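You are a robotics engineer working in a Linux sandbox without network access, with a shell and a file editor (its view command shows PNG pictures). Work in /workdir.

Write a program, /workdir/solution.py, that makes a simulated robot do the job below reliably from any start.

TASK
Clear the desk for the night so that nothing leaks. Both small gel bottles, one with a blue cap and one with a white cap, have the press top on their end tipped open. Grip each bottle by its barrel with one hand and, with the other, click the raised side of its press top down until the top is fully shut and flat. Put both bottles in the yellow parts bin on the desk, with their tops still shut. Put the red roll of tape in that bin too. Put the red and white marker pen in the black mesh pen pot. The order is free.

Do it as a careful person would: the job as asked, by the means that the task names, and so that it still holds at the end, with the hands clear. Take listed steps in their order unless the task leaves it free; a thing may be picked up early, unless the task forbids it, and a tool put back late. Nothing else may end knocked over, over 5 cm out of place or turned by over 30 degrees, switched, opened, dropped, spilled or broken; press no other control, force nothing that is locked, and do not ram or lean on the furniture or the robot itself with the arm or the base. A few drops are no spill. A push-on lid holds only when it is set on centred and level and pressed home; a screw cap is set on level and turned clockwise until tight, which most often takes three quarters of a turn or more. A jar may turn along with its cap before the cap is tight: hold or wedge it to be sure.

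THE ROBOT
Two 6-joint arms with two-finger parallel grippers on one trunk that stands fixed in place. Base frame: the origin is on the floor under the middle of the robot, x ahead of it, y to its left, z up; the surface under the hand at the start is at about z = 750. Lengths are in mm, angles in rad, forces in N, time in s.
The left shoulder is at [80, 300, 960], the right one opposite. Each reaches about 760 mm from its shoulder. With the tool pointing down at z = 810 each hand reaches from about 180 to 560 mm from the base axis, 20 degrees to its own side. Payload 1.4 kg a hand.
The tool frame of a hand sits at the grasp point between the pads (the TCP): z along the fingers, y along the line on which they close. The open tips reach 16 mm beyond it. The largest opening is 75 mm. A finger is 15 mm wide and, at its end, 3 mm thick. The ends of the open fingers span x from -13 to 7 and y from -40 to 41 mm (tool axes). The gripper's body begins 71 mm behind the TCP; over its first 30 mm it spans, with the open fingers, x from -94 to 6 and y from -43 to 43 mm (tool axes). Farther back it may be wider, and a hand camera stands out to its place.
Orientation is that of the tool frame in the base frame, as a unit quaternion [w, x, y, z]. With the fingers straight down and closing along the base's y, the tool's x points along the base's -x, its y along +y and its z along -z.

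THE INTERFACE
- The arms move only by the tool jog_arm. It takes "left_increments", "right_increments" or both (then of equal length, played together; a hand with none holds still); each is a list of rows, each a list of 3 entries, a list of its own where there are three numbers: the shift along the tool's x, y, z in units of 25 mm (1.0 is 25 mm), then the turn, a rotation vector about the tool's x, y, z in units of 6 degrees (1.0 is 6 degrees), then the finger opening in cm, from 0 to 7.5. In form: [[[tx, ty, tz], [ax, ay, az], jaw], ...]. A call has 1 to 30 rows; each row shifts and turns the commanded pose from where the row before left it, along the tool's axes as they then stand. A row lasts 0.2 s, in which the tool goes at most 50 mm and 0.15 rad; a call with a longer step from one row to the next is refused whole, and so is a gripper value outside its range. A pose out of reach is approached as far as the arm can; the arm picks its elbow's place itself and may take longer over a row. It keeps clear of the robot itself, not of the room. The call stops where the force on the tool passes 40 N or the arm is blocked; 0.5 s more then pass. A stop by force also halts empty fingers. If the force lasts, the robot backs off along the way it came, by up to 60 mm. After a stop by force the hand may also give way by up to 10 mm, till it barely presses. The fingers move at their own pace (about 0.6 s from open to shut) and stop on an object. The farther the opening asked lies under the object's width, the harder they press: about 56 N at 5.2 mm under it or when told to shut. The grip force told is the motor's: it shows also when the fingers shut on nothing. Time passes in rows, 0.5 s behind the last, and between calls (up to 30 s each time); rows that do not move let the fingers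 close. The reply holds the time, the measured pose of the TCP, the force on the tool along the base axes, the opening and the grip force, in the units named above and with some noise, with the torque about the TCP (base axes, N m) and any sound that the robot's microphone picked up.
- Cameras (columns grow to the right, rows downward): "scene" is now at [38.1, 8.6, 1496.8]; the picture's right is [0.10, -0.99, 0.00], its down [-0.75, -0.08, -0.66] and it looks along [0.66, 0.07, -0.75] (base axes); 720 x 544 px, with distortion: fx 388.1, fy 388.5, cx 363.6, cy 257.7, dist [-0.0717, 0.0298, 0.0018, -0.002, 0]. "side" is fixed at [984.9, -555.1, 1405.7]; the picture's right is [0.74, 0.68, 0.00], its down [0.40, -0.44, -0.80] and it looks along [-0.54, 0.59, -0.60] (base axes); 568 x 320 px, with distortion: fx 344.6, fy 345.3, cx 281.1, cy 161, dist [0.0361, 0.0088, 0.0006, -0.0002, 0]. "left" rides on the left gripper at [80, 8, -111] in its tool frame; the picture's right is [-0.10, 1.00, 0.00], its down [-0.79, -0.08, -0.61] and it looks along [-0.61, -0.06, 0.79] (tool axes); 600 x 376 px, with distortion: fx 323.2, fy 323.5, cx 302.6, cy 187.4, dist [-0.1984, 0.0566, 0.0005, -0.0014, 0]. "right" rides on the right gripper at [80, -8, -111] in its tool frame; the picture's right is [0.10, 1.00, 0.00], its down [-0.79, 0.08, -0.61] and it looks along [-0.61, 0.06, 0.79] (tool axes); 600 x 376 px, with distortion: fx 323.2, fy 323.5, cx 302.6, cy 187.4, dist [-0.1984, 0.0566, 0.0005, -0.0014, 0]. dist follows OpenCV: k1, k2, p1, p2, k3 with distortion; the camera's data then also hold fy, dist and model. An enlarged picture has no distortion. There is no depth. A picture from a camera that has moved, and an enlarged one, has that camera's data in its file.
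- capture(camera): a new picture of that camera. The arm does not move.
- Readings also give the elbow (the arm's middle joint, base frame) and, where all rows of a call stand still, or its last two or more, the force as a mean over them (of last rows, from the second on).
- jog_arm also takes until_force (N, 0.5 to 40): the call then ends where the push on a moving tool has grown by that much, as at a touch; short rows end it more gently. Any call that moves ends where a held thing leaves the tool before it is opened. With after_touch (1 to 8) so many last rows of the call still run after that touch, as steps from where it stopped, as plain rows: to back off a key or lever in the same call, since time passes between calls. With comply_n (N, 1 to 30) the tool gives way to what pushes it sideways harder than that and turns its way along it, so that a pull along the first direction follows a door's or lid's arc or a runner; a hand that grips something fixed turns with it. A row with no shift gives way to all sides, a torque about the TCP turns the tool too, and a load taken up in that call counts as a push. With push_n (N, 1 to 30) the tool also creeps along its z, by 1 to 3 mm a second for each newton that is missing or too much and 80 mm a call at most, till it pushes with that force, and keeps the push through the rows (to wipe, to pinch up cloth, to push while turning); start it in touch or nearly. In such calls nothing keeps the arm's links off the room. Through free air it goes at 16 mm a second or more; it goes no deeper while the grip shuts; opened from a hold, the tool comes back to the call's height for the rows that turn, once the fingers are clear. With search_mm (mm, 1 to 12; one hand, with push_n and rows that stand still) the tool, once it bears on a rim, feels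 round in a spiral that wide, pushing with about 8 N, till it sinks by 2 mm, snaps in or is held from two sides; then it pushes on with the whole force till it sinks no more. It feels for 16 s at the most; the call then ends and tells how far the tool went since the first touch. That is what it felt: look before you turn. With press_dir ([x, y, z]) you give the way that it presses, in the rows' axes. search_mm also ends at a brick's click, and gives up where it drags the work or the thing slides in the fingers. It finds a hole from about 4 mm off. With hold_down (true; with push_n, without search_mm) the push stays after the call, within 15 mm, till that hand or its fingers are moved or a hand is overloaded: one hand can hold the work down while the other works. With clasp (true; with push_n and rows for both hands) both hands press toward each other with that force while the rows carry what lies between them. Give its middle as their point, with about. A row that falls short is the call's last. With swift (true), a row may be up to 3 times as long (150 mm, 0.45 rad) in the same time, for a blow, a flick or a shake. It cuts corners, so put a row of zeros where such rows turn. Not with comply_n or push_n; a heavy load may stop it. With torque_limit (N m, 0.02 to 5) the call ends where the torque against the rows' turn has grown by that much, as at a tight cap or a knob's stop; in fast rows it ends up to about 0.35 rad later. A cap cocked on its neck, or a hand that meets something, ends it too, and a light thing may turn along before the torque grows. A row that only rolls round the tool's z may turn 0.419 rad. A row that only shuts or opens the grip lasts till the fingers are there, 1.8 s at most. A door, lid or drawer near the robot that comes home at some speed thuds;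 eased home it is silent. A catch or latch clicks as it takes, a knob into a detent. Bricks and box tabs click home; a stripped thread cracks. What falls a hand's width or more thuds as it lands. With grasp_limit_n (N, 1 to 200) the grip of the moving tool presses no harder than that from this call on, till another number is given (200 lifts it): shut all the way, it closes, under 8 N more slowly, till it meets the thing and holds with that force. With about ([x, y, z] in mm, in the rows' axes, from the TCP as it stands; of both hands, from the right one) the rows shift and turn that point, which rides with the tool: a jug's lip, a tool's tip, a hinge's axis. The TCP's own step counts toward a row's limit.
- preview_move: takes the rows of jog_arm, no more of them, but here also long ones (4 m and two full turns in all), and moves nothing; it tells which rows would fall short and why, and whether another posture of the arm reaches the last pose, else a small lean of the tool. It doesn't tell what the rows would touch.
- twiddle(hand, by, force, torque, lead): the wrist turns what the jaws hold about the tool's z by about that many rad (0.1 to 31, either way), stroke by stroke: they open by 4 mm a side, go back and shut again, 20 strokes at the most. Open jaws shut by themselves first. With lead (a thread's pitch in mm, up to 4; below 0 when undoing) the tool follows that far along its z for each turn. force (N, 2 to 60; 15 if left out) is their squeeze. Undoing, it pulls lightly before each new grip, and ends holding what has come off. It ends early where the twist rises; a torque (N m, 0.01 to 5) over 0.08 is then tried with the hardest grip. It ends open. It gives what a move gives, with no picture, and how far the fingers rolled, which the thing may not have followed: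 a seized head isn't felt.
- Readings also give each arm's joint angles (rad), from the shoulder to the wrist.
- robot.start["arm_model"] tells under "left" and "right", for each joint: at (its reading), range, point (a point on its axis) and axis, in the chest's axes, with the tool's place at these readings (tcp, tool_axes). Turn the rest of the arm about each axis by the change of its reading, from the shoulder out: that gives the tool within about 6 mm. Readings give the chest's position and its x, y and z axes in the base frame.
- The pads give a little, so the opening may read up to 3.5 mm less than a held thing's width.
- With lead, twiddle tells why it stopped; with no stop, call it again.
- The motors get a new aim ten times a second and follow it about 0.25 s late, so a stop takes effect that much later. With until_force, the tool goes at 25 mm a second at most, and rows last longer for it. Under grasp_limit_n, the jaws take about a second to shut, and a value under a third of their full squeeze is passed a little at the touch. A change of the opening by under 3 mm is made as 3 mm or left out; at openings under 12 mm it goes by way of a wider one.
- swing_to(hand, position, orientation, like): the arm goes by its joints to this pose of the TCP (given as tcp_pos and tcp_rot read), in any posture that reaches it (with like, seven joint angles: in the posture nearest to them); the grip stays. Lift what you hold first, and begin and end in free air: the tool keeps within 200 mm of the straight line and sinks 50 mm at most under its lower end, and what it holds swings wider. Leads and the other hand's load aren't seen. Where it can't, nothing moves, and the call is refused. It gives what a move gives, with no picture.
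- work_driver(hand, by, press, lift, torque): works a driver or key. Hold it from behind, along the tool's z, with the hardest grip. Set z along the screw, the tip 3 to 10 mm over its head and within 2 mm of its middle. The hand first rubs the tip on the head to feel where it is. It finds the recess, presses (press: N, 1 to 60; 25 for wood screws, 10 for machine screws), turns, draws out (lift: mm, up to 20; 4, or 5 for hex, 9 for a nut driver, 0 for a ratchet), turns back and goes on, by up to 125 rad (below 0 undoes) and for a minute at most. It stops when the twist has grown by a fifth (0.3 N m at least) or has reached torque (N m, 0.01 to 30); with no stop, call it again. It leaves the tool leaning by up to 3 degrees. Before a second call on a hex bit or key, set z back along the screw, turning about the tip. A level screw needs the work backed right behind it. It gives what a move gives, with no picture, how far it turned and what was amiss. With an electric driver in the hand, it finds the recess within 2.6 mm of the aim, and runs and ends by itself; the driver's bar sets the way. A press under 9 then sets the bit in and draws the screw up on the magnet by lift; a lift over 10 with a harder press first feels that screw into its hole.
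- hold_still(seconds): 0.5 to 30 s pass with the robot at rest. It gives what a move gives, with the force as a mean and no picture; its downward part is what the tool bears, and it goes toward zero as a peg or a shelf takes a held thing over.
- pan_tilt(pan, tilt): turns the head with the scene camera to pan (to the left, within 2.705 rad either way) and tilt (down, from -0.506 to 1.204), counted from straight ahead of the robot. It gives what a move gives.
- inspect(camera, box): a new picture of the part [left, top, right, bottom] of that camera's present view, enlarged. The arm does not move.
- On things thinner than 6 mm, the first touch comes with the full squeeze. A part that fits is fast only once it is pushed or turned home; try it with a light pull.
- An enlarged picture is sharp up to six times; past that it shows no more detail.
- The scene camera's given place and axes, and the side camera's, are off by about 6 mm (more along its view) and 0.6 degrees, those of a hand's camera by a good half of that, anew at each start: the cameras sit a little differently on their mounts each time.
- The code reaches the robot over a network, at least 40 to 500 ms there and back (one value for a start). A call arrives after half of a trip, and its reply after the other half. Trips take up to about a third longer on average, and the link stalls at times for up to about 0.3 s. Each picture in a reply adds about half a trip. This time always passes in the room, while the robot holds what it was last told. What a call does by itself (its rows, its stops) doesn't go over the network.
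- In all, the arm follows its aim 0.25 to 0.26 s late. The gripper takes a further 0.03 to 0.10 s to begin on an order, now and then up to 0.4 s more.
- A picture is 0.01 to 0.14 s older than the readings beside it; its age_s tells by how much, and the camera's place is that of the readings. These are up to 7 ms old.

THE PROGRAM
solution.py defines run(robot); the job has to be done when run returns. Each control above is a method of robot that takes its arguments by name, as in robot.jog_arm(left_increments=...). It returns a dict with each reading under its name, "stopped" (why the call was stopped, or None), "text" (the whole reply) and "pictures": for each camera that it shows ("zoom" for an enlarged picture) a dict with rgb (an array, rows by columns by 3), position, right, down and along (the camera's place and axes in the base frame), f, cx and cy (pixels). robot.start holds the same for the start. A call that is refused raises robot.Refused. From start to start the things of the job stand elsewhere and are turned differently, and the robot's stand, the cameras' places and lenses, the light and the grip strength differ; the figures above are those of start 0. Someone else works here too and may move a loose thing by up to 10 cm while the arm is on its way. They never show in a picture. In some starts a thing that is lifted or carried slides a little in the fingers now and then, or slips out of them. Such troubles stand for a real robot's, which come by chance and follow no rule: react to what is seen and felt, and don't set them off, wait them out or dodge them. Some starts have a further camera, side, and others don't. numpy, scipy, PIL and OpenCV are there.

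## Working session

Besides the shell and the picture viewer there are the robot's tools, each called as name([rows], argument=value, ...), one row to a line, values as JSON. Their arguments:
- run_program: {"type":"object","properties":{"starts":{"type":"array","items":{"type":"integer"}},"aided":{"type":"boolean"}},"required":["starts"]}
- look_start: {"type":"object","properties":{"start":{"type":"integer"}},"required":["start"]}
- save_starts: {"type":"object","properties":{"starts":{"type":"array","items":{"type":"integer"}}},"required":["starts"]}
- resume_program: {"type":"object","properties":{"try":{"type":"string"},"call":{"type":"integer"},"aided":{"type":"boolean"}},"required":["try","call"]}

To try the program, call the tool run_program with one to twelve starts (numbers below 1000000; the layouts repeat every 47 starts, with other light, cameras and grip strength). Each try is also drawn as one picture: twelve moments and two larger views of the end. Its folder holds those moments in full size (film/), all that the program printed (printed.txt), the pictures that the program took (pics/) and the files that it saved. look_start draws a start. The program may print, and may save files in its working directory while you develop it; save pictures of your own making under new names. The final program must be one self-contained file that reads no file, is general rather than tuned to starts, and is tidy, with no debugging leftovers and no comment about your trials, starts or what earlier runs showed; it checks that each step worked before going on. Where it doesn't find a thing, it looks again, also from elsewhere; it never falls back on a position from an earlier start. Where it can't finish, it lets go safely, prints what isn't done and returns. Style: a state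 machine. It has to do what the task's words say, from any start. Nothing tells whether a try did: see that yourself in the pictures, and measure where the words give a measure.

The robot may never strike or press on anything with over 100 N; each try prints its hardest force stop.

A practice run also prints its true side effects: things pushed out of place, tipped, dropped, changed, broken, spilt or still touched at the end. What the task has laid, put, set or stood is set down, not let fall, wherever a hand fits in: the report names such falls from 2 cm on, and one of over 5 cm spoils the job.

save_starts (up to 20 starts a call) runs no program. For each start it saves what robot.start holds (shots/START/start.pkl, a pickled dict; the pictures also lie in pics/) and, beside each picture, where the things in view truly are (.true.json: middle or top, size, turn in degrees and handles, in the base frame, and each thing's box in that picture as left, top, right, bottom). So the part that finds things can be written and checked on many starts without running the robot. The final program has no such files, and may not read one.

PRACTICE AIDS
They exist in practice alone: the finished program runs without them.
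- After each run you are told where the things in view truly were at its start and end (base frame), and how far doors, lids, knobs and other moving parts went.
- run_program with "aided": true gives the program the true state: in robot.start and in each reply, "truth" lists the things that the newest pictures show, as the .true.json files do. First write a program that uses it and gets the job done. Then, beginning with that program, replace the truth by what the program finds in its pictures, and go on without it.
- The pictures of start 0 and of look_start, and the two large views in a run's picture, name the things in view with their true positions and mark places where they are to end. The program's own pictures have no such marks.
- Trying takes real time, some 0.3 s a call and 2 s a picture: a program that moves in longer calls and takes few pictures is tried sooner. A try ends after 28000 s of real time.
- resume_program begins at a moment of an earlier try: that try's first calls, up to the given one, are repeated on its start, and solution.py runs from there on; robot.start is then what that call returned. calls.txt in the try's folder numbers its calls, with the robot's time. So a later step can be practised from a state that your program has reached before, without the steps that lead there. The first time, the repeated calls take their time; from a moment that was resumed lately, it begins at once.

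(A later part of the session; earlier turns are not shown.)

```bash
cd /workdir && cat src/d_vision.py
```

```text
# ------------------------------------------------------------------- vision

def ramp(x, zero, one):
    return np.clip((x - zero) / (one - zero), 0, 1)


class View:
    """A picture with its lens, the camera pose as read, and soft colour maps."""

    def __init__(self, picture, camera, joints=None):
        self.camera, self.joints, self.rgb = camera, joints, picture["rgb"]
        axes = np.stack([picture["right"], picture["down"], picture["along"]], 1)
        self.read = frame(picture["position"], Rotation.from_matrix(axes).as_matrix())
        self.pose = self.read
        self.focal = np.array([picture["f"], picture.get("fy", picture["f"])])
        self.centre = np.array([picture["cx"], picture["cy"]])
        self.distortion = picture.get("dist")
        self.size = np.array(self.rgb.shape[1::-1])
        self.open = np.ones(self.rgb.shape[:2], np.float32)
        smooth = cv2.GaussianBlur(self.rgb.astype(np.float32) / 255, (0, 0), 0.8)
        red, green, blue = self.channels = cv2.split(smooth + 0.004)
        hsv = cv2.cvtColor(smooth, cv2.COLOR_RGB2HSV)
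        hue, sat, val = (hsv[..., 0] + 60) % 360 - 60, hsv[..., 1], hsv[..., 2]
        wood = ramp(hue, 10, 17) * ramp(hue, 50, 42) * ramp(sat, 0.14, 0.24) * ramp(val, 0.08, 0.13)
        wood_red, wood_green, wood_blue = (np.average(channel, weights=wood + 1e-6) for channel in self.channels)
        greener, bluer = np.log(green / red * wood_red / wood_green), np.log(blue / green * wood_green / wood_blue)
        self.colours = {
            "wood": wood,
            "red": ramp(hue, 20, 10) * ramp(hue, -40, -25) * ramp(sat, 0.25, 0.42) * ramp(val, 0.08, 0.14),
            "yellow": ramp(sat * hue / 60, 0.34, 0.46) * ramp(hue, 33, 38) * ramp(hue, 70, 60) * ramp(val, 0.1, 0.16),
            "blue": ramp(blue / green, 0.92, 1.2) * ramp(red / blue, 1.7, 1.3),
            "white": ramp(sat, 0.36, 0.2) * ramp(val, 0.22, 0.32),
            "dark": ramp(sat, 0.45, 0.25) * ramp(val, 0.36, 0.26),
            "mesh": ramp(val * sat / (wood_red - wood_blue + 1e-3), 0.72, 0.22) * ramp(val, 0.42, 0.3),
            "front label": ramp(greener - 0.45 * bluer, 0.14, 0.26),
            "back label": ramp(bluer - greener, 0.03, 0.17) * ramp(greener, -0.05, 0.05),
        }

    def depth(self, points):
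        return (points - self.pose[:3, 3]) @ self.pose[:3, 2]

    def project(self, points):
        d = (points - self.pose[:3, 3]) @ self.pose[:3, :3]
        z = np.maximum(d[..., 2], 1.0)
        x, y = d[..., 0] / z, d[..., 1] / z
        if self.distortion is not None:
            k1, k2, p1, p2, k3 = self.distortion
            r2 = np.minimum(x * x + y * y, 2.0)
            k = 1 + r2 * (k1 + r2 * (k2 + r2 * k3))
            x, y = x * k + 2 * p1 * x * y + p2 * (r2 + 2 * x * x), y * k + p1 * (r2 + 2 * y * y) + 2 * p2 * x * y
        return np.stack([x, y], -1) * self.focal + self.centre

    def sample(self, image, pixels, order=1):
        if order == 0:
            column, row = np.moveaxis(np.clip(pixels + 0.5, 0, self.size - 1).astype(int), -1, 0)
            return image[row, column]
        return map_coordinates(image, [pixels[..., 1], pixels[..., 0]], order=1, mode="nearest")

    def scale(self, point):
        """Pixels to the millimetre at a point."""
        return self.focal[0] / max(self.depth(point), 50.0)

    def shows(self, pixels):
        """Which pixels lie in the picture and are not covered by the robot."""
        inside = ((pixels > 2) & (pixels < self.size - 3)).all(-1)
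        return inside & (self.sample(self.open, pixels, 0) > 0.5)

    def cover(self, points):
        """Mark the outline of a convex body as covered."""
        points = points[self.depth(points) > 15]
        if len(points) > 2:
            pixels = np.clip(self.project(points), -4000, 4000).astype(np.int32)
            cv2.fillConvexPoly(self.open, cv2.convexHull(pixels), 0.0)

    def without(self, bodies):
        """A copy of the view in which these convex bodies are covered too."""
        view = copy.copy(self)
        view.open = self.open.copy()
        for points in bodies:
            view.cover(points)
        return view


def discs(*rings, count=32):
    return np.array([ball[:3] for radius, z in rings for ball in ring_of_balls(radius, z, 0, count)])


def rod(*rings):
    return discs(*rings)[:, [2, 0, 1]]


def block(xs, ys, zs):
    return np.array([[x, y, z] for x in xs for y in ys for z in zs], float)


def corners_of(kind):
    return np.vstack([block((x - half_x, x + half_x), (y - half_y, y + half_y), (low, high))
                      for x, y, half_x, half_y, _, low, high, _ in PRISMS[kind]])


def bin_wall(bottom, top):
    return np.vstack([block(*bottom, [-62.5]), block(*top)])


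def label(side, half_angle, low, high):
    """Points of a label on the oval barrel, and their outward normals."""
    _, angle, z = block([0], np.radians(np.linspace(-half_angle, half_angle, 13)), np.linspace(low, high, 8)).T
    points = np.c_[19 * np.sin(angle), 12.5 * side * np.cos(angle), z]
    return points, unit(points / [19 ** 2, 12.5 ** 2, np.inf])


def finger(sign, jaw, profile, grow=0.0):
    return np.vstack([block((6.5 + grow, edge - grow), sign * np.array([jaw / 2 - grow, jaw / 2 + thick + grow]), [z + grow])
                      for z, edge, thick in profile])


CAP = discs((CAP_RADIUS, 32), (CAP_RADIUS, CAP_TOP))
OUTLINES = {
    "blue bottle": [(CAP, "blue")],
    "white bottle": [(CAP, "white")],
    "tape": [(discs((31, -9.5), (31, 9.5)), "red")],
    "marker": [(rod((9, 20), (9, 62), (7, 67.5)), "red"), (rod((8.5, -59), (8.5, 17)), "white"),
               (rod((8.5, -67.5), (8.5, -59)), "red")],
    "pot": [(discs((40, -49), (40, -43)), "mesh"), (discs((40, 45), (40, 49)), "mesh")],
    "bin": [(bin_wall(((66 * s, 69 * s), (-114, 114)), ((70 * s, 73 * s), (-117, 117), [62.5])), "yellow") for s in (1, -1)]
    + [(bin_wall(((-69, 69), (111, 114)), ((-73, 73), (114, 117), [62.5])), "yellow"),
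       (bin_wall(((-69, 69), (-111, -114)), ((-71, 71), (-112, -115), [3])), "yellow"),
       (block((-69, 69), (-114, 114), (-62.5, -58)), "yellow")],
}
MOUTHS = {"bin": block((-68, 68), (-110, 110), (0, 62.5)), "pot": discs((38, 20), (52, 90))}
LABELS = {"front label": label(-1, 46, -32, 15), "back label": label(1, 54, -35, 18)}
FINGER_ENDS = ((14.5, -4, 1.7), (0, -16.4, 4.7), (-24, -32.4, 11))


def outline(view, parts, pose, most=90):
    """Points of the parts' outlines in their own frame, outward directions in the picture, and colours."""
    hulls = []
    for points, colour in parts:
        pixels = view.project(carry(pose, points)).astype(np.float32)
        order = cv2.convexHull(pixels, returnPoints=False)[:, 0]
        order = np.r_[order, order[0]]
        edges = np.diff(pixels[order], axis=0)
        hulls.append((points[order], pixels[order], unit(edges[:, ::-1] * [1, -1]), np.linalg.norm(edges, axis=1) + 1e-9))
    spacing = max(sum(hull[3].sum() for hull in hulls) / (most * len(parts) ** 0.5), 2.0)
    found = []
    for i, (points, pixels, normals, lengths) in enumerate(hulls):
        ends = np.r_[0, np.cumsum(lengths)]
        way = np.arange(0, ends[-1], spacing)
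        edge = np.minimum(np.searchsorted(ends, way, side="right") - 1, len(lengths) - 1)
        spots = points[edge] + np.diff(points, axis=0)[edge] * ((way - ends[edge]) / lengths[edge])[:, None]
        beyond = view.project(carry(pose, spots)) + 2 * normals[edge]
        keep = np.ones(len(spots), bool)
        for j, other in enumerate(hulls):
            if j != i and parts[j][1] == parts[i][1]:
                keep &= ((beyond[:, None] - other[1][:-1]) * other[2]).sum(-1).max(1) > 0
        found.append((spots[keep], normals[edge][keep], np.full(keep.sum(), parts[i][1])))
    return [np.concatenate(column) for column in zip(*found)]


def nearest_edges(view, pixels, normals, colours, reach):
    """Along each normal: how far off the colour ends, how clearly, and how much of it is there."""
    half = 3
    offsets = np.arange(-reach - half, reach + half + 1)
    profile = np.zeros((len(pixels), len(offsets)))
    for colour in set(colours):
        i = colours == colour
        profile[i] = view.sample(view.colours[colour], pixels[i, None] + normals[i, None] * offsets[:, None])
    windows = np.lib.stride_tricks.sliding_window_view(profile, 2 * half + 1, axis=1)
    contrast = windows @ np.r_[np.ones(half), 0, -np.ones(half)] / half
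    best = np.argmax(contrast * (1 - 0.3 * np.abs(offsets[half:-half]) / reach), 1)
    around = (best - reach)[:, None] + np.arange(-2.5, 3)
    spots = pixels[:, None] + normals[:, None] * around[..., None]
    change = sum(np.diff(view.sample(channel, spots), axis=1) ** 2 for channel in view.channels) ** 2 * [0.5, 1, 1, 1, 0.5]
    offset = best - reach + change @ np.arange(-2, 3) / (change.sum(1) + 1e-12)
    return offset, contrast[np.arange(len(best)), best], profile.mean(1)


class Fit:
    """A model's outline fitted to a picture.

    twist is the measured change from the expected pose and noise its covariance. share tells how
    much of the outline is in sight, quality how much of that lies on an edge of the right colour,
    and blended how much of it is lost against a background of the same colour.
    """

    def __init__(self, view, parts, expected, start, leeway, in_sight, slack=5.0):
        self.pose, self.quality, self.share, self.blended = start, 0.0, 0.0, 0.0
        scale = view.scale(start[:3, 3])
        stiffness = np.linalg.inv(leeway)
        twist = twist_between(expected, start)
        for reach in np.maximum(np.array([1, 0.6, 0.35, 0.2]) * slack * scale, 2.5):
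            spots, normals, colours = outline(view, parts, self.pose)
            points = carry(self.pose, spots)
            pixels = view.project(points)
            offset, contrast, amount = nearest_edges(view, pixels, normals, colours, int(reach + 0.5))
            seen = in_sight(points, pixels)
            edges = pixels + normals * offset[:, None]
            trust = np.where(seen & (contrast > 0.25) & view.shows(edges), np.minimum(contrast, 0.7) / 0.7, 0)
            self.share = seen.mean()
            self.blended = (seen & (contrast <= 0.25) & (amount > 0.6)).sum() / max(seen.sum(), 1)
            if np.count_nonzero(trust) < 8:
                return
            for _ in range(3):
                points = carry(self.pose, spots)
                pixels = view.project(points)
                error = ((edges - pixels) * normals).sum(1)
                slope = ((view.project(points[:, None] + 0.1 * np.eye(3)) - pixels[:, None]) * normals[:, None]).sum(-1) / 0.1
                slope = np.c_[slope, np.cross(points - self.pose[:3, 3], slope)]
                weight = trust / (1 + (error / max(reach / 3, 0.6 * scale)) ** 2) * 25 / len(spots) / max(0.7, 0.3 * scale) ** 2
                information, pull = (slope.T * weight) @ slope, (slope.T * weight) @ (error + slope @ twist)
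                twist = np.linalg.solve(information + stiffness, pull)
                self.pose = nudged(expected, twist)
        self.quality = ((trust > 0) & (np.abs(error) < max(1.3, 1.3 * scale))).sum() / seen.sum()
        vague = np.diag(np.repeat([1 / 200 ** 2, 1 / 2 ** 2], 3))
        self.noise = np.linalg.inv(information + vague)
        self.twist = self.noise @ (pull + vague @ twist)

    @property
    def matches(self):
        return self.share > 0.25 and self.quality > max(0.3, min(0.5, 0.75 - self.blended))

    @property
    def telling(self):
        """Whether the picture could have confirmed the model."""
        return self.share > 0.55 and (self.matches or self.quality + self.blended < 0.65)


def sweep(view, parts_at, postures, centre, radius, step):
    """Slide a model, in each of its postures, over the desk; returns (score, pose), best first."""
    tiles = int(np.ceil(2 * radius / (140.0 if view.camera == "scene" else 70.0)))
    tile = 2 * radius / tiles
    cells = np.linspace(-tile / 2, tile / 2, int(tile / step) + 2)
    shifts = block(cells, cells, [0])
    middles = (np.arange(tiles) - (tiles - 1) / 2) * tile
    found = []
    for middle in block(centre[0] + middles, centre[1] + middles, [0]):
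        best = (0.0, None)
        for pose in shifted(np.array(postures), middle):
            parts = parts_at(pose)
            keys = carry(pose, parts[0][0]).mean(0) + shifts
            pixels = view.project(keys)
            ahead = view.depth(keys) > 70
            if not (ahead & view.shows(pixels) & (view.sample(view.colours[parts[0][1]], pixels, 0) > 0.3)).any():
                continue
            spots, normals, colours = outline(view, parts, pose, 28)
            spots, across = carry(pose, spots), 0.8 * step * normals @ view.pose[:3, :2].T
            tried = shifts[ahead]
            for some in (slice(0, None, 5), slice(None)):
                points = spots[some] + tried[:, None]
                inner, outer = view.project(points - across[some]), view.project(points + across[some])
                seen = view.shows(inner) & view.shows(outer)
                contrast = np.zeros(seen.shape)
                for colour in set(colours[some]):
                    i, image = colours[some] == colour, view.colours[colour]
                    contrast[:, i] = view.sample(image, inner[:, i], 0) - view.sample(image, outer[:, i], 0)
                score = (contrast * seen).sum(1) / (0.8 * seen.sum(1) + 0.2 * seen.shape[1])
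                tried = tried[np.argsort(-score)[:80]]
            if score.max() > best[0]:
                best = (score.max(), shifted(pose, tried[0]))
        if best[1] is not None:
            found.append(best)
    return sorted(found, key=lambda item: -item[0])


def label_votes(view, poses, in_sight):
    """How well the two labels show where each pose of a bottle would put them."""
    votes = np.zeros(len(poses))
    for colour, (points, normals) in LABELS.items():
        points = carry(poses, points)
        facing = (normals @ np.swapaxes(poses[:, :3, :3], 1, 2) * unit(view.pose[:3, 3] - points)).sum(-1)
        pixels = view.project(points)
        seen = in_sight(points.reshape(-1, 3), pixels.reshape(-1, 2)).reshape(facing.shape)
        votes += (np.maximum(facing, 0) * seen * (2 * view.sample(view.colours[colour], pixels) - 1)).mean(1)
    return votes * ramp(view.scale(poses[0, :3, 3]), 0.3, 1.2)
```

```bash
cd /workdir && cat src/e_world.py
```

```text
# -------------------------------------------------------------- world model

ARM_SLOTS = {"left": slice(0, 15), "right": slice(15, 30)}
SCENE_SLOT = slice(30, 36)
ERRORS = SCENE_SLOT.stop
ARM_DOUBT = np.array([0.014, 0.016, 0.022, 0.04, 0.04, 0.055, 1.5, 1.5, 2.0])
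ARM_DRIFT = np.array([0.0007, 0.001, 0.0015, 0.002, 0.002, 0.003, 0.3, 0.3, 0.4])
MOUNT_DOUBT = np.array([2.5, 2.5, 4.0, 0.008, 0.006, 0.006])
MODEL_DOUBT = {"bottle": 0.6, "tape": 0.6, "marker": 0.7, "pot": 1.2, "bin": 2.0}
WIDTH = {"bottle": 23.0, "tape": 62.0, "marker": 60.0, "pot": 80.0, "bin": 160.0}
SWEEP_STEP = {"bottle": 3.0, "tape": 4.0, "marker": 4.0, "pot": 3.5, "bin": 8.0}
EDGE_ROOM = {"bottle": 12.0, "tape": 20.0, "marker": 35.0, "pot": 25.0, "bin": 40.0}
SURPRISE = 25.0
CLEARLY = 0.6
YAWS = np.radians(np.arange(0, 360, 10))
WORK_AREA = np.array([650.0, 0.0, DESK]), 490.0


def resting(kind, yaw, place, tip=0, ground=DESK):
    """Pose(s) at rest; a bottle lies on its back where tip is -1, and on its front where it is 1."""
    height = ground + np.where(tip, LYING_HEIGHT, REST_HEIGHT[kind])
    return frame(place * np.array([1, 1, 0]) + np.multiply.outer(height, UP),
                 spin("z", yaw) @ spin("x", np.multiply(tip, np.pi / 2)))


def tip_of(kind, pose):
    return int(np.sign(pose[2, 1])) if kind == "bottle" and pose[2, 2] < 0.7 else 0


class Thing:
    """One of the things that the task names."""

    def __init__(self, name, slot):
        self.name, self.kind, self.slot = name, name.split()[-1], slot
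        self.pose = self.home = self.inside = self.hold = self.grip = None
        self.held = self.seen = self.missed = self.doubted = self.touched = self.shut = False
        self.votes = np.zeros(len(YAWS))
        self.missed_at, self.read_from = [], []
        self.handled = self.readings = self.searches = 0

    @property
    def tip(self):
        return tip_of(self.kind, self.pose)

    @property
    def is_container(self):
        return self.kind in MOUTHS

    @property
    def is_round(self):
        """Whether its outline stays the same when it is turned on the desk."""
        return self.kind not in ("marker", "bin") and not self.tip

    def parts_at(self, pose):
        """The parts by whose outlines it is known; a lying bottle also shows one of its labels."""
        upper = {-1: ["front label"], 0: [], 1: ["back label"]}[tip_of(self.kind, pose)]
        return [(LABELS[colour][0], colour) for colour in upper] + OUTLINES[self.name]

    def postures(self):
        """The ways in which it may rest; a bottle that was found before may have fallen over since."""
        postures = [resting(self.kind, YAWS if self.kind in ("marker", "bin") else np.zeros(1), 0)]
        if self.kind == "bottle" and self.home is not None:
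            postures += [resting(self.kind, YAWS, 0, tip) for tip in (-1, 1)]
        return np.concatenate(postures)

    def misses(self, pose):
        """How often a hand has found nothing at about this pose."""
        return sum(np.linalg.norm(pose[:3, 3] - place) < 20 for place in self.missed_at)

    def vote(self, votes):
        """Add evidence on how a bottle is turned, and turn its pose to where most of it points."""
        self.votes = self.votes + votes
        best = self.votes.argmax()
        self.votes = np.roll(self.votes, -best)
        self.pose = self.pose @ frame(rotation=spin("z", YAWS[best]))

    def certainty(self, apart=1.0):
        """By how much a bottle's turn leads all turns that differ from it by over that angle."""
        return self.votes[0] - self.votes[np.abs(wrap(YAWS)) > apart].max()


class World:
    """Where the things are and how far off the arms' and cameras' readings are, in one Kalman filter."""

    def __init__(self, robot):
        self.errors = np.zeros(ERRORS)
        self.arms = {side: Arm(robot, side, self.errors[slot]) for side, slot in ARM_SLOTS.items()}
        self.arms["left"].other, self.arms["right"].other = self.arms["right"], self.arms["left"]
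        self.things = {name: Thing(name, slice(ERRORS + 3 * i, ERRORS + 3 * i + 3)) for i, name in enumerate(OUTLINES)}
        doubt = [ARM_DOUBT, MOUNT_DOUBT] * 2 + [2 * MOUNT_DOUBT, np.ones(3 * len(OUTLINES))]
        self.covariance = np.diag(np.concatenate(doubt) ** 2)
        self.clutter = np.full(MAP_CELLS, ROOMY + 60)
        self.inland = np.zeros(MAP_CELLS)

    def standing(self):
        return [thing for thing in self.things.values() if thing.pose is not None and not thing.held]

    def on_desk(self):
        return [thing for thing in self.standing() if not thing.inside]

    def put(self, thing, pose, doubt, turn_doubt):
        """Give a thing a new pose, taking along what lies in it, and trust it by so much less."""
        for other in self.things.values():
            if other.inside is thing and other.pose is not None and thing.pose is not None:
                self.put(other, pose @ inverse(thing.pose) @ other.pose, doubt, turn_doubt)
        thing.pose = pose
        self.covariance[thing.slot, thing.slot] += np.diag([doubt, doubt, turn_doubt]) ** 2

    def set_down(self, thing, pose, container):
        """Note that a thing was let go at this pose."""
        thing.held, thing.inside = False, container
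        if not (container and container.kind == "pot"):
            ground = CONTAINER_FLOOR if container else DESK
            pose = resting(thing.kind, yaw_of(pose), pose[:3, 3], tip_of(thing.kind, pose), ground)
        self.put(thing, pose, 8.0 if container else 3.0, 0.05)

    @staticmethod
    def lose(thing):
        thing.pose = thing.inside = None
        thing.held, thing.searches = False, 0

    def doubt_arm(self, arm, doubt):
        slot = ARM_SLOTS[arm.side]
        self.covariance[slot, slot][:9, :9] += np.diag(doubt ** 2)

    # ---- the desk

    def settle(self, view):
        """Note where the things belong. The desk surely spans the ground between them; the rest is clutter or wood."""
        if not self.standing():
            return
        for thing in self.standing():
            thing.home = thing.pose
        feet = np.vstack([moved_balls(thing.pose, BALLS[thing.kind]) for thing in self.standing()])
        spanned = np.zeros(MAP_CELLS, np.uint8)
        cv2.fillConvexPoly(spanned, cv2.convexHull(np.stack(map_cells(feet)[::-1], 1).astype(np.int32)), 1)
        self.inland = map_distance(spanned) - map_distance(1 - spanned)
        rest = view.without([carry(thing.pose, 1.15 * corners_of(thing.kind)) for thing in self.standing()])
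        pixels = view.project(map_points())
        odd = (rest.shows(pixels) & (view.sample(view.colours["wood"], pixels) < 0.3)).astype(np.uint8)
        self.clutter = map_distance(1 - cv2.morphologyEx(odd, cv2.MORPH_OPEN, np.ones((3, 3))))

    def off_desk(self, kind, poses):
        return barrier(EDGE_ROOM[kind] - self.inland[map_cells(poses[..., :3, 3])], 5)

    # ---- cameras

    def camera_pose(self, view, errors):
        if view.camera == "scene":
            return view.read @ nudged(np.eye(4), errors[SCENE_SLOT])
        arm, errors = self.arms[view.camera], errors[ARM_SLOTS[view.camera]]
        true, read = tool_pose(arm.side, np.array([view.joints + errors[:6], view.joints]))
        return shifted(true, arm.base_shift(errors)) @ inverse(read) @ view.read @ nudged(np.eye(4), errors[9:])

    def prepare(self, view):
        """Place the view's camera as well as is known, and find how it depends on the errors."""
        view.pose = self.camera_pose(view, self.errors)
        view.slopes = np.zeros((6, len(self.covariance)))
        for i in range(ERRORS)[ARM_SLOTS.get(view.camera, SCENE_SLOT)]:
            nearby = self.camera_pose(view, self.errors + 1e-5 * np.eye(ERRORS)[i])
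            view.slopes[:, i] = twist_between(view.pose, nearby) / 1e-5

    def view(self, picture, camera):
        """Make a view of a new picture, with the robot and its loads masked."""
        view = View(picture, camera, self.arms[camera].read if camera in self.arms else None)
        self.prepare(view)
        for side, arm in self.arms.items():
            grow = 2.0 if side == camera else 9.0
            for sign in (1, -1):
                for profile in zip(FINGER_PROFILE, FINGER_PROFILE[1:]):
                    view.cover(carry(arm.pose, finger(sign, arm.width, profile, grow)))
            view.cover(carry(arm.pose, block((4, -94), (-70, 70), (-48, -100))))
            if side != camera:
                for *centre, radius in arm.balls(arm.q, arm.width):
                    view.cover(centre + discs((radius + grow, 0), count=10) @ view.pose[:3, :3].T)
            if arm.load:
                view.cover(carry(arm.pose @ arm.load.grip, corners_of(arm.load.kind)))
        return view

    def hand_view(self, arm):
        """The lens of a hand's camera at the place where the hand is now."""
        view = copy.copy(arm.lens)
        view.joints, view.read = arm.read, tool_pose(arm.side, arm.read) @ arm.mount
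        view.pose = self.camera_pose(view, self.errors)
        return view

    def apparent(self, view, point, slot=None):
        """How the pose at which something at a point shows depends on the filter's state."""
        shift, turn = view.slopes[:3], view.slopes[3:]
        slopes = -np.vstack([shift + np.cross(turn.T, point - view.pose[:3, 3]).T, turn])
        if slot:
            slopes[[0, 1, 5], slot] = np.eye(3)
        return slopes

    def hidden(self, thing, points, ways):
        """Whether other things stand in the way, looking from each of a thing's points."""
        rays = points[:, None] + ways[:, None] * np.arange(6, 190, 5)[:, None]
        balls = np.c_[rays.reshape(-1, 3), np.zeros(rays[..., 0].size)]
        hidden = np.zeros(len(points), bool)
        for other in self.standing():
            if other is not thing:
                hidden |= distance_to(other.kind, other.pose, balls).reshape(len(points), -1).min(1) < 2
        return hidden

    def in_sight(self, view, thing):
        """A test of which of a thing's points are hidden neither by the robot nor by other things."""
        return lambda points, pixels: (view.shows(pixels) & (view.depth(points) > 40)
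                                       & ~self.hidden(thing, points, unit(view.pose[:3, 3] - points)))

    # ---- measuring

    def measure(self, view, thing, expected, start, covariance):
        """Fit a thing's outline; the fit also gets its slopes and the doubt in the model."""
        slopes = self.apparent(view, expected[:3, 3], thing.slot)
        ray = expected[:3, 3] - view.pose[:3, 3]
        doubt = np.diag(np.repeat([MODEL_DOUBT[thing.kind], 0.015], 3) ** 2)
        doubt[:3, :3] += (0.015 + 2.5 / WIDTH[thing.kind] / view.scale(expected[:3, 3])) ** 2 * np.outer(ray, ray)
        leeway = slopes @ covariance @ slopes.T + 2 * doubt
        fit = Fit(view, thing.parts_at(expected), expected, start, leeway, self.in_sight(view, thing),
                  SWEEP_STEP[thing.kind] + 2)
        if fit.quality > 0:
            if thing.kind != "bin":
                axis = expected[:3, 0 if thing.kind == "marker" else 2]
                doubt[3:, 3:] += 100 * np.outer(axis, axis)
            fit.slopes, fit.noise = slopes, fit.noise + doubt
        return fit

    def measure_fingers(self, view):
        """Fit the outline of a hand's own fingertips, which tells how its camera is mounted."""
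        arm = self.arms[view.camera]
        pose = arm.pose_at(view.joints + arm.offsets)
        slopes = self.apparent(view, pose[:3, 3])
        slopes[:, ARM_SLOTS[arm.side]][:, :9] = 0
        doubt = np.diag(np.repeat([0.6, 0.03], 3) ** 2)
        bare = copy.copy(view)
        bare.open = np.ones_like(view.open)
        parts = [(finger(sign, arm.width, ends), "dark") for sign in (1, -1) for ends in zip(FINGER_ENDS, FINGER_ENDS[1:])]
        fit = Fit(bare, parts, pose, pose, slopes @ self.covariance @ slopes.T + doubt / 4,
                  lambda points, pixels: carry(inverse(pose), points)[:, 2] > FINGER_ENDS[-1][0] + 4, 6.0)
        if fit.quality > 0:
            fit.slopes, fit.noise = slopes, fit.noise + doubt
        return fit

    def weigh(self, fits):
        """The correction that the fits ask for and the covariance after it, leaving out those that disagree."""
        fits = dict(fits)
        while fits:
            slopes = np.vstack([fit.slopes for fit in fits.values()])
            twists = np.concatenate([fit.twist for fit in fits.values()])
            weight = np.linalg.inv(slopes @ self.covariance @ slopes.T + block_diag(*[fit.noise for fit in fits.values()]))
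            pull = weight @ twists
            blocks = [slice(i, i + 6) for i in range(0, len(pull), 6)]
            surprise = [pull[i] @ np.linalg.solve(weight[i, i], pull[i]) for i in blocks]
            if max(surprise) < SURPRISE:
                spread = self.covariance @ slopes.T
                return fits, spread @ pull, self.covariance - spread @ weight @ spread.T
            del fits[list(fits)[int(np.argmax(surprise))]]
        return fits, np.zeros(len(self.covariance)), self.covariance

    def correct(self, view, correction, covariance):
        self.errors += correction[:ERRORS]
        self.covariance = (covariance + covariance.T) / 2
        for thing in self.standing():
            x, y, yaw = correction[thing.slot]
            thing.pose = nudged(thing.pose, np.array([x, y, 0, 0, 0, 0 if thing.is_round else yaw]))
        self.prepare(view)

    def observe(self, view, fingers=False):
        """Update all that a view shows; each thing is marked as seen, missed or neither."""
        if view.camera in self.arms:
            self.doubt_arm(self.arms[view.camera], ARM_DRIFT)
        self.prepare(view)
        own = {"fingers": self.measure_fingers(view)} if fingers else {}
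        correction, fits = np.zeros(len(self.covariance)), {}
        for first in (True, False):
            for thing in self.standing():
                slopes = self.apparent(view, thing.pose[:3, 3], thing.slot)
                start = nudged(thing.pose, slopes @ correction)
                doubt = np.sqrt(np.trace(slopes[:2] @ self.covariance @ slopes[:2].T))
                if first and doubt > 3:
                    found = sweep(view, thing.parts_at, [shifted(start, -start[:3, 3] * [1, 1, 0])], start[:3, 3],
                                  min(2.5 * doubt, 90), SWEEP_STEP[thing.kind])
                    start = found[0][1] if found else start
                if first or thing not in used:
                    fits[thing] = self.measure(view, thing, thing.pose, start, self.covariance)
            used, correction, covariance = self.weigh({key: fit for key, fit in {**own, **fits}.items() if fit.matches})
        self.correct(view, correction, covariance)
        for thing in self.things.values():
            thing.seen = thing in used
            thing.missed = thing in fits and not thing.seen and fits[thing].telling
            if thing.seen and thing.kind == "bottle" and not thing.tip:
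                thing.vote(self.read_labels(view, thing, thing.pose))
        return fits, used

    def read_labels(self, view, bottle, pose):
        return label_votes(view, pose @ frame(rotation=spin("z", YAWS)), self.in_sight(view, bottle))

    def find(self, view, thing, centre, radius):
        """Search a view for a thing whose place is in doubt; tells whether it is there."""
        covariance = self.covariance.copy()
        covariance[thing.slot, thing.slot] += np.diag([8.0, 8.0, 0.2]) ** 2
        best, best_merit = None, 0.0
        view = view.without([carry(other.pose, points) for other in self.standing() for points, _ in
                             other.parts_at(other.pose) if other is not thing and not other.is_container])
        for score, pose in sweep(view, thing.parts_at, thing.postures(), centre, radius, SWEEP_STEP[thing.kind])[:6]:
            if thing.misses(pose) > 1 and thing.searches < 2 and not thing.is_container:
                continue
            fit = self.measure(view, thing, pose, pose, covariance)
            if fit.quality > CLEARLY and fit.share > 0.5:
                merit = score + fit.quality
                if thing.kind == "bottle":
                    merit += 2 * self.read_labels(view, thing, fit.pose).max()
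                if merit > best_merit:
                    best, best_merit = (pose, fit), merit
        if best is None:
            return False
        self.put(thing, best[0], 30.0, 0.3)
        self.correct(view, *self.weigh({thing: best[1]})[1:])
        thing.votes, thing.readings = np.zeros(len(YAWS)), 0
        container = self.things["bin"]
        if not thing.is_container and container.pose is not None and (
                np.abs((inverse(container.pose) @ thing.pose)[:2, 3]) < MOUTHS["bin"].max(0)[:2]).all():
            self.set_down(thing, thing.pose, container)
        return True

    @staticmethod
    def glimpse(view, thing, container):
        """Whether a patch of the thing's colour shows in the mouth of a container."""
        outside = view.without([carry(container.pose, MOUTHS[container.kind])])
        pixels = ((view.open - outside.open) * view.colours[OUTLINES[thing.name][0][1]] > 0.6).sum()
        return pixels > 80 * view.scale(container.pose[:3, 3]) ** 2
```

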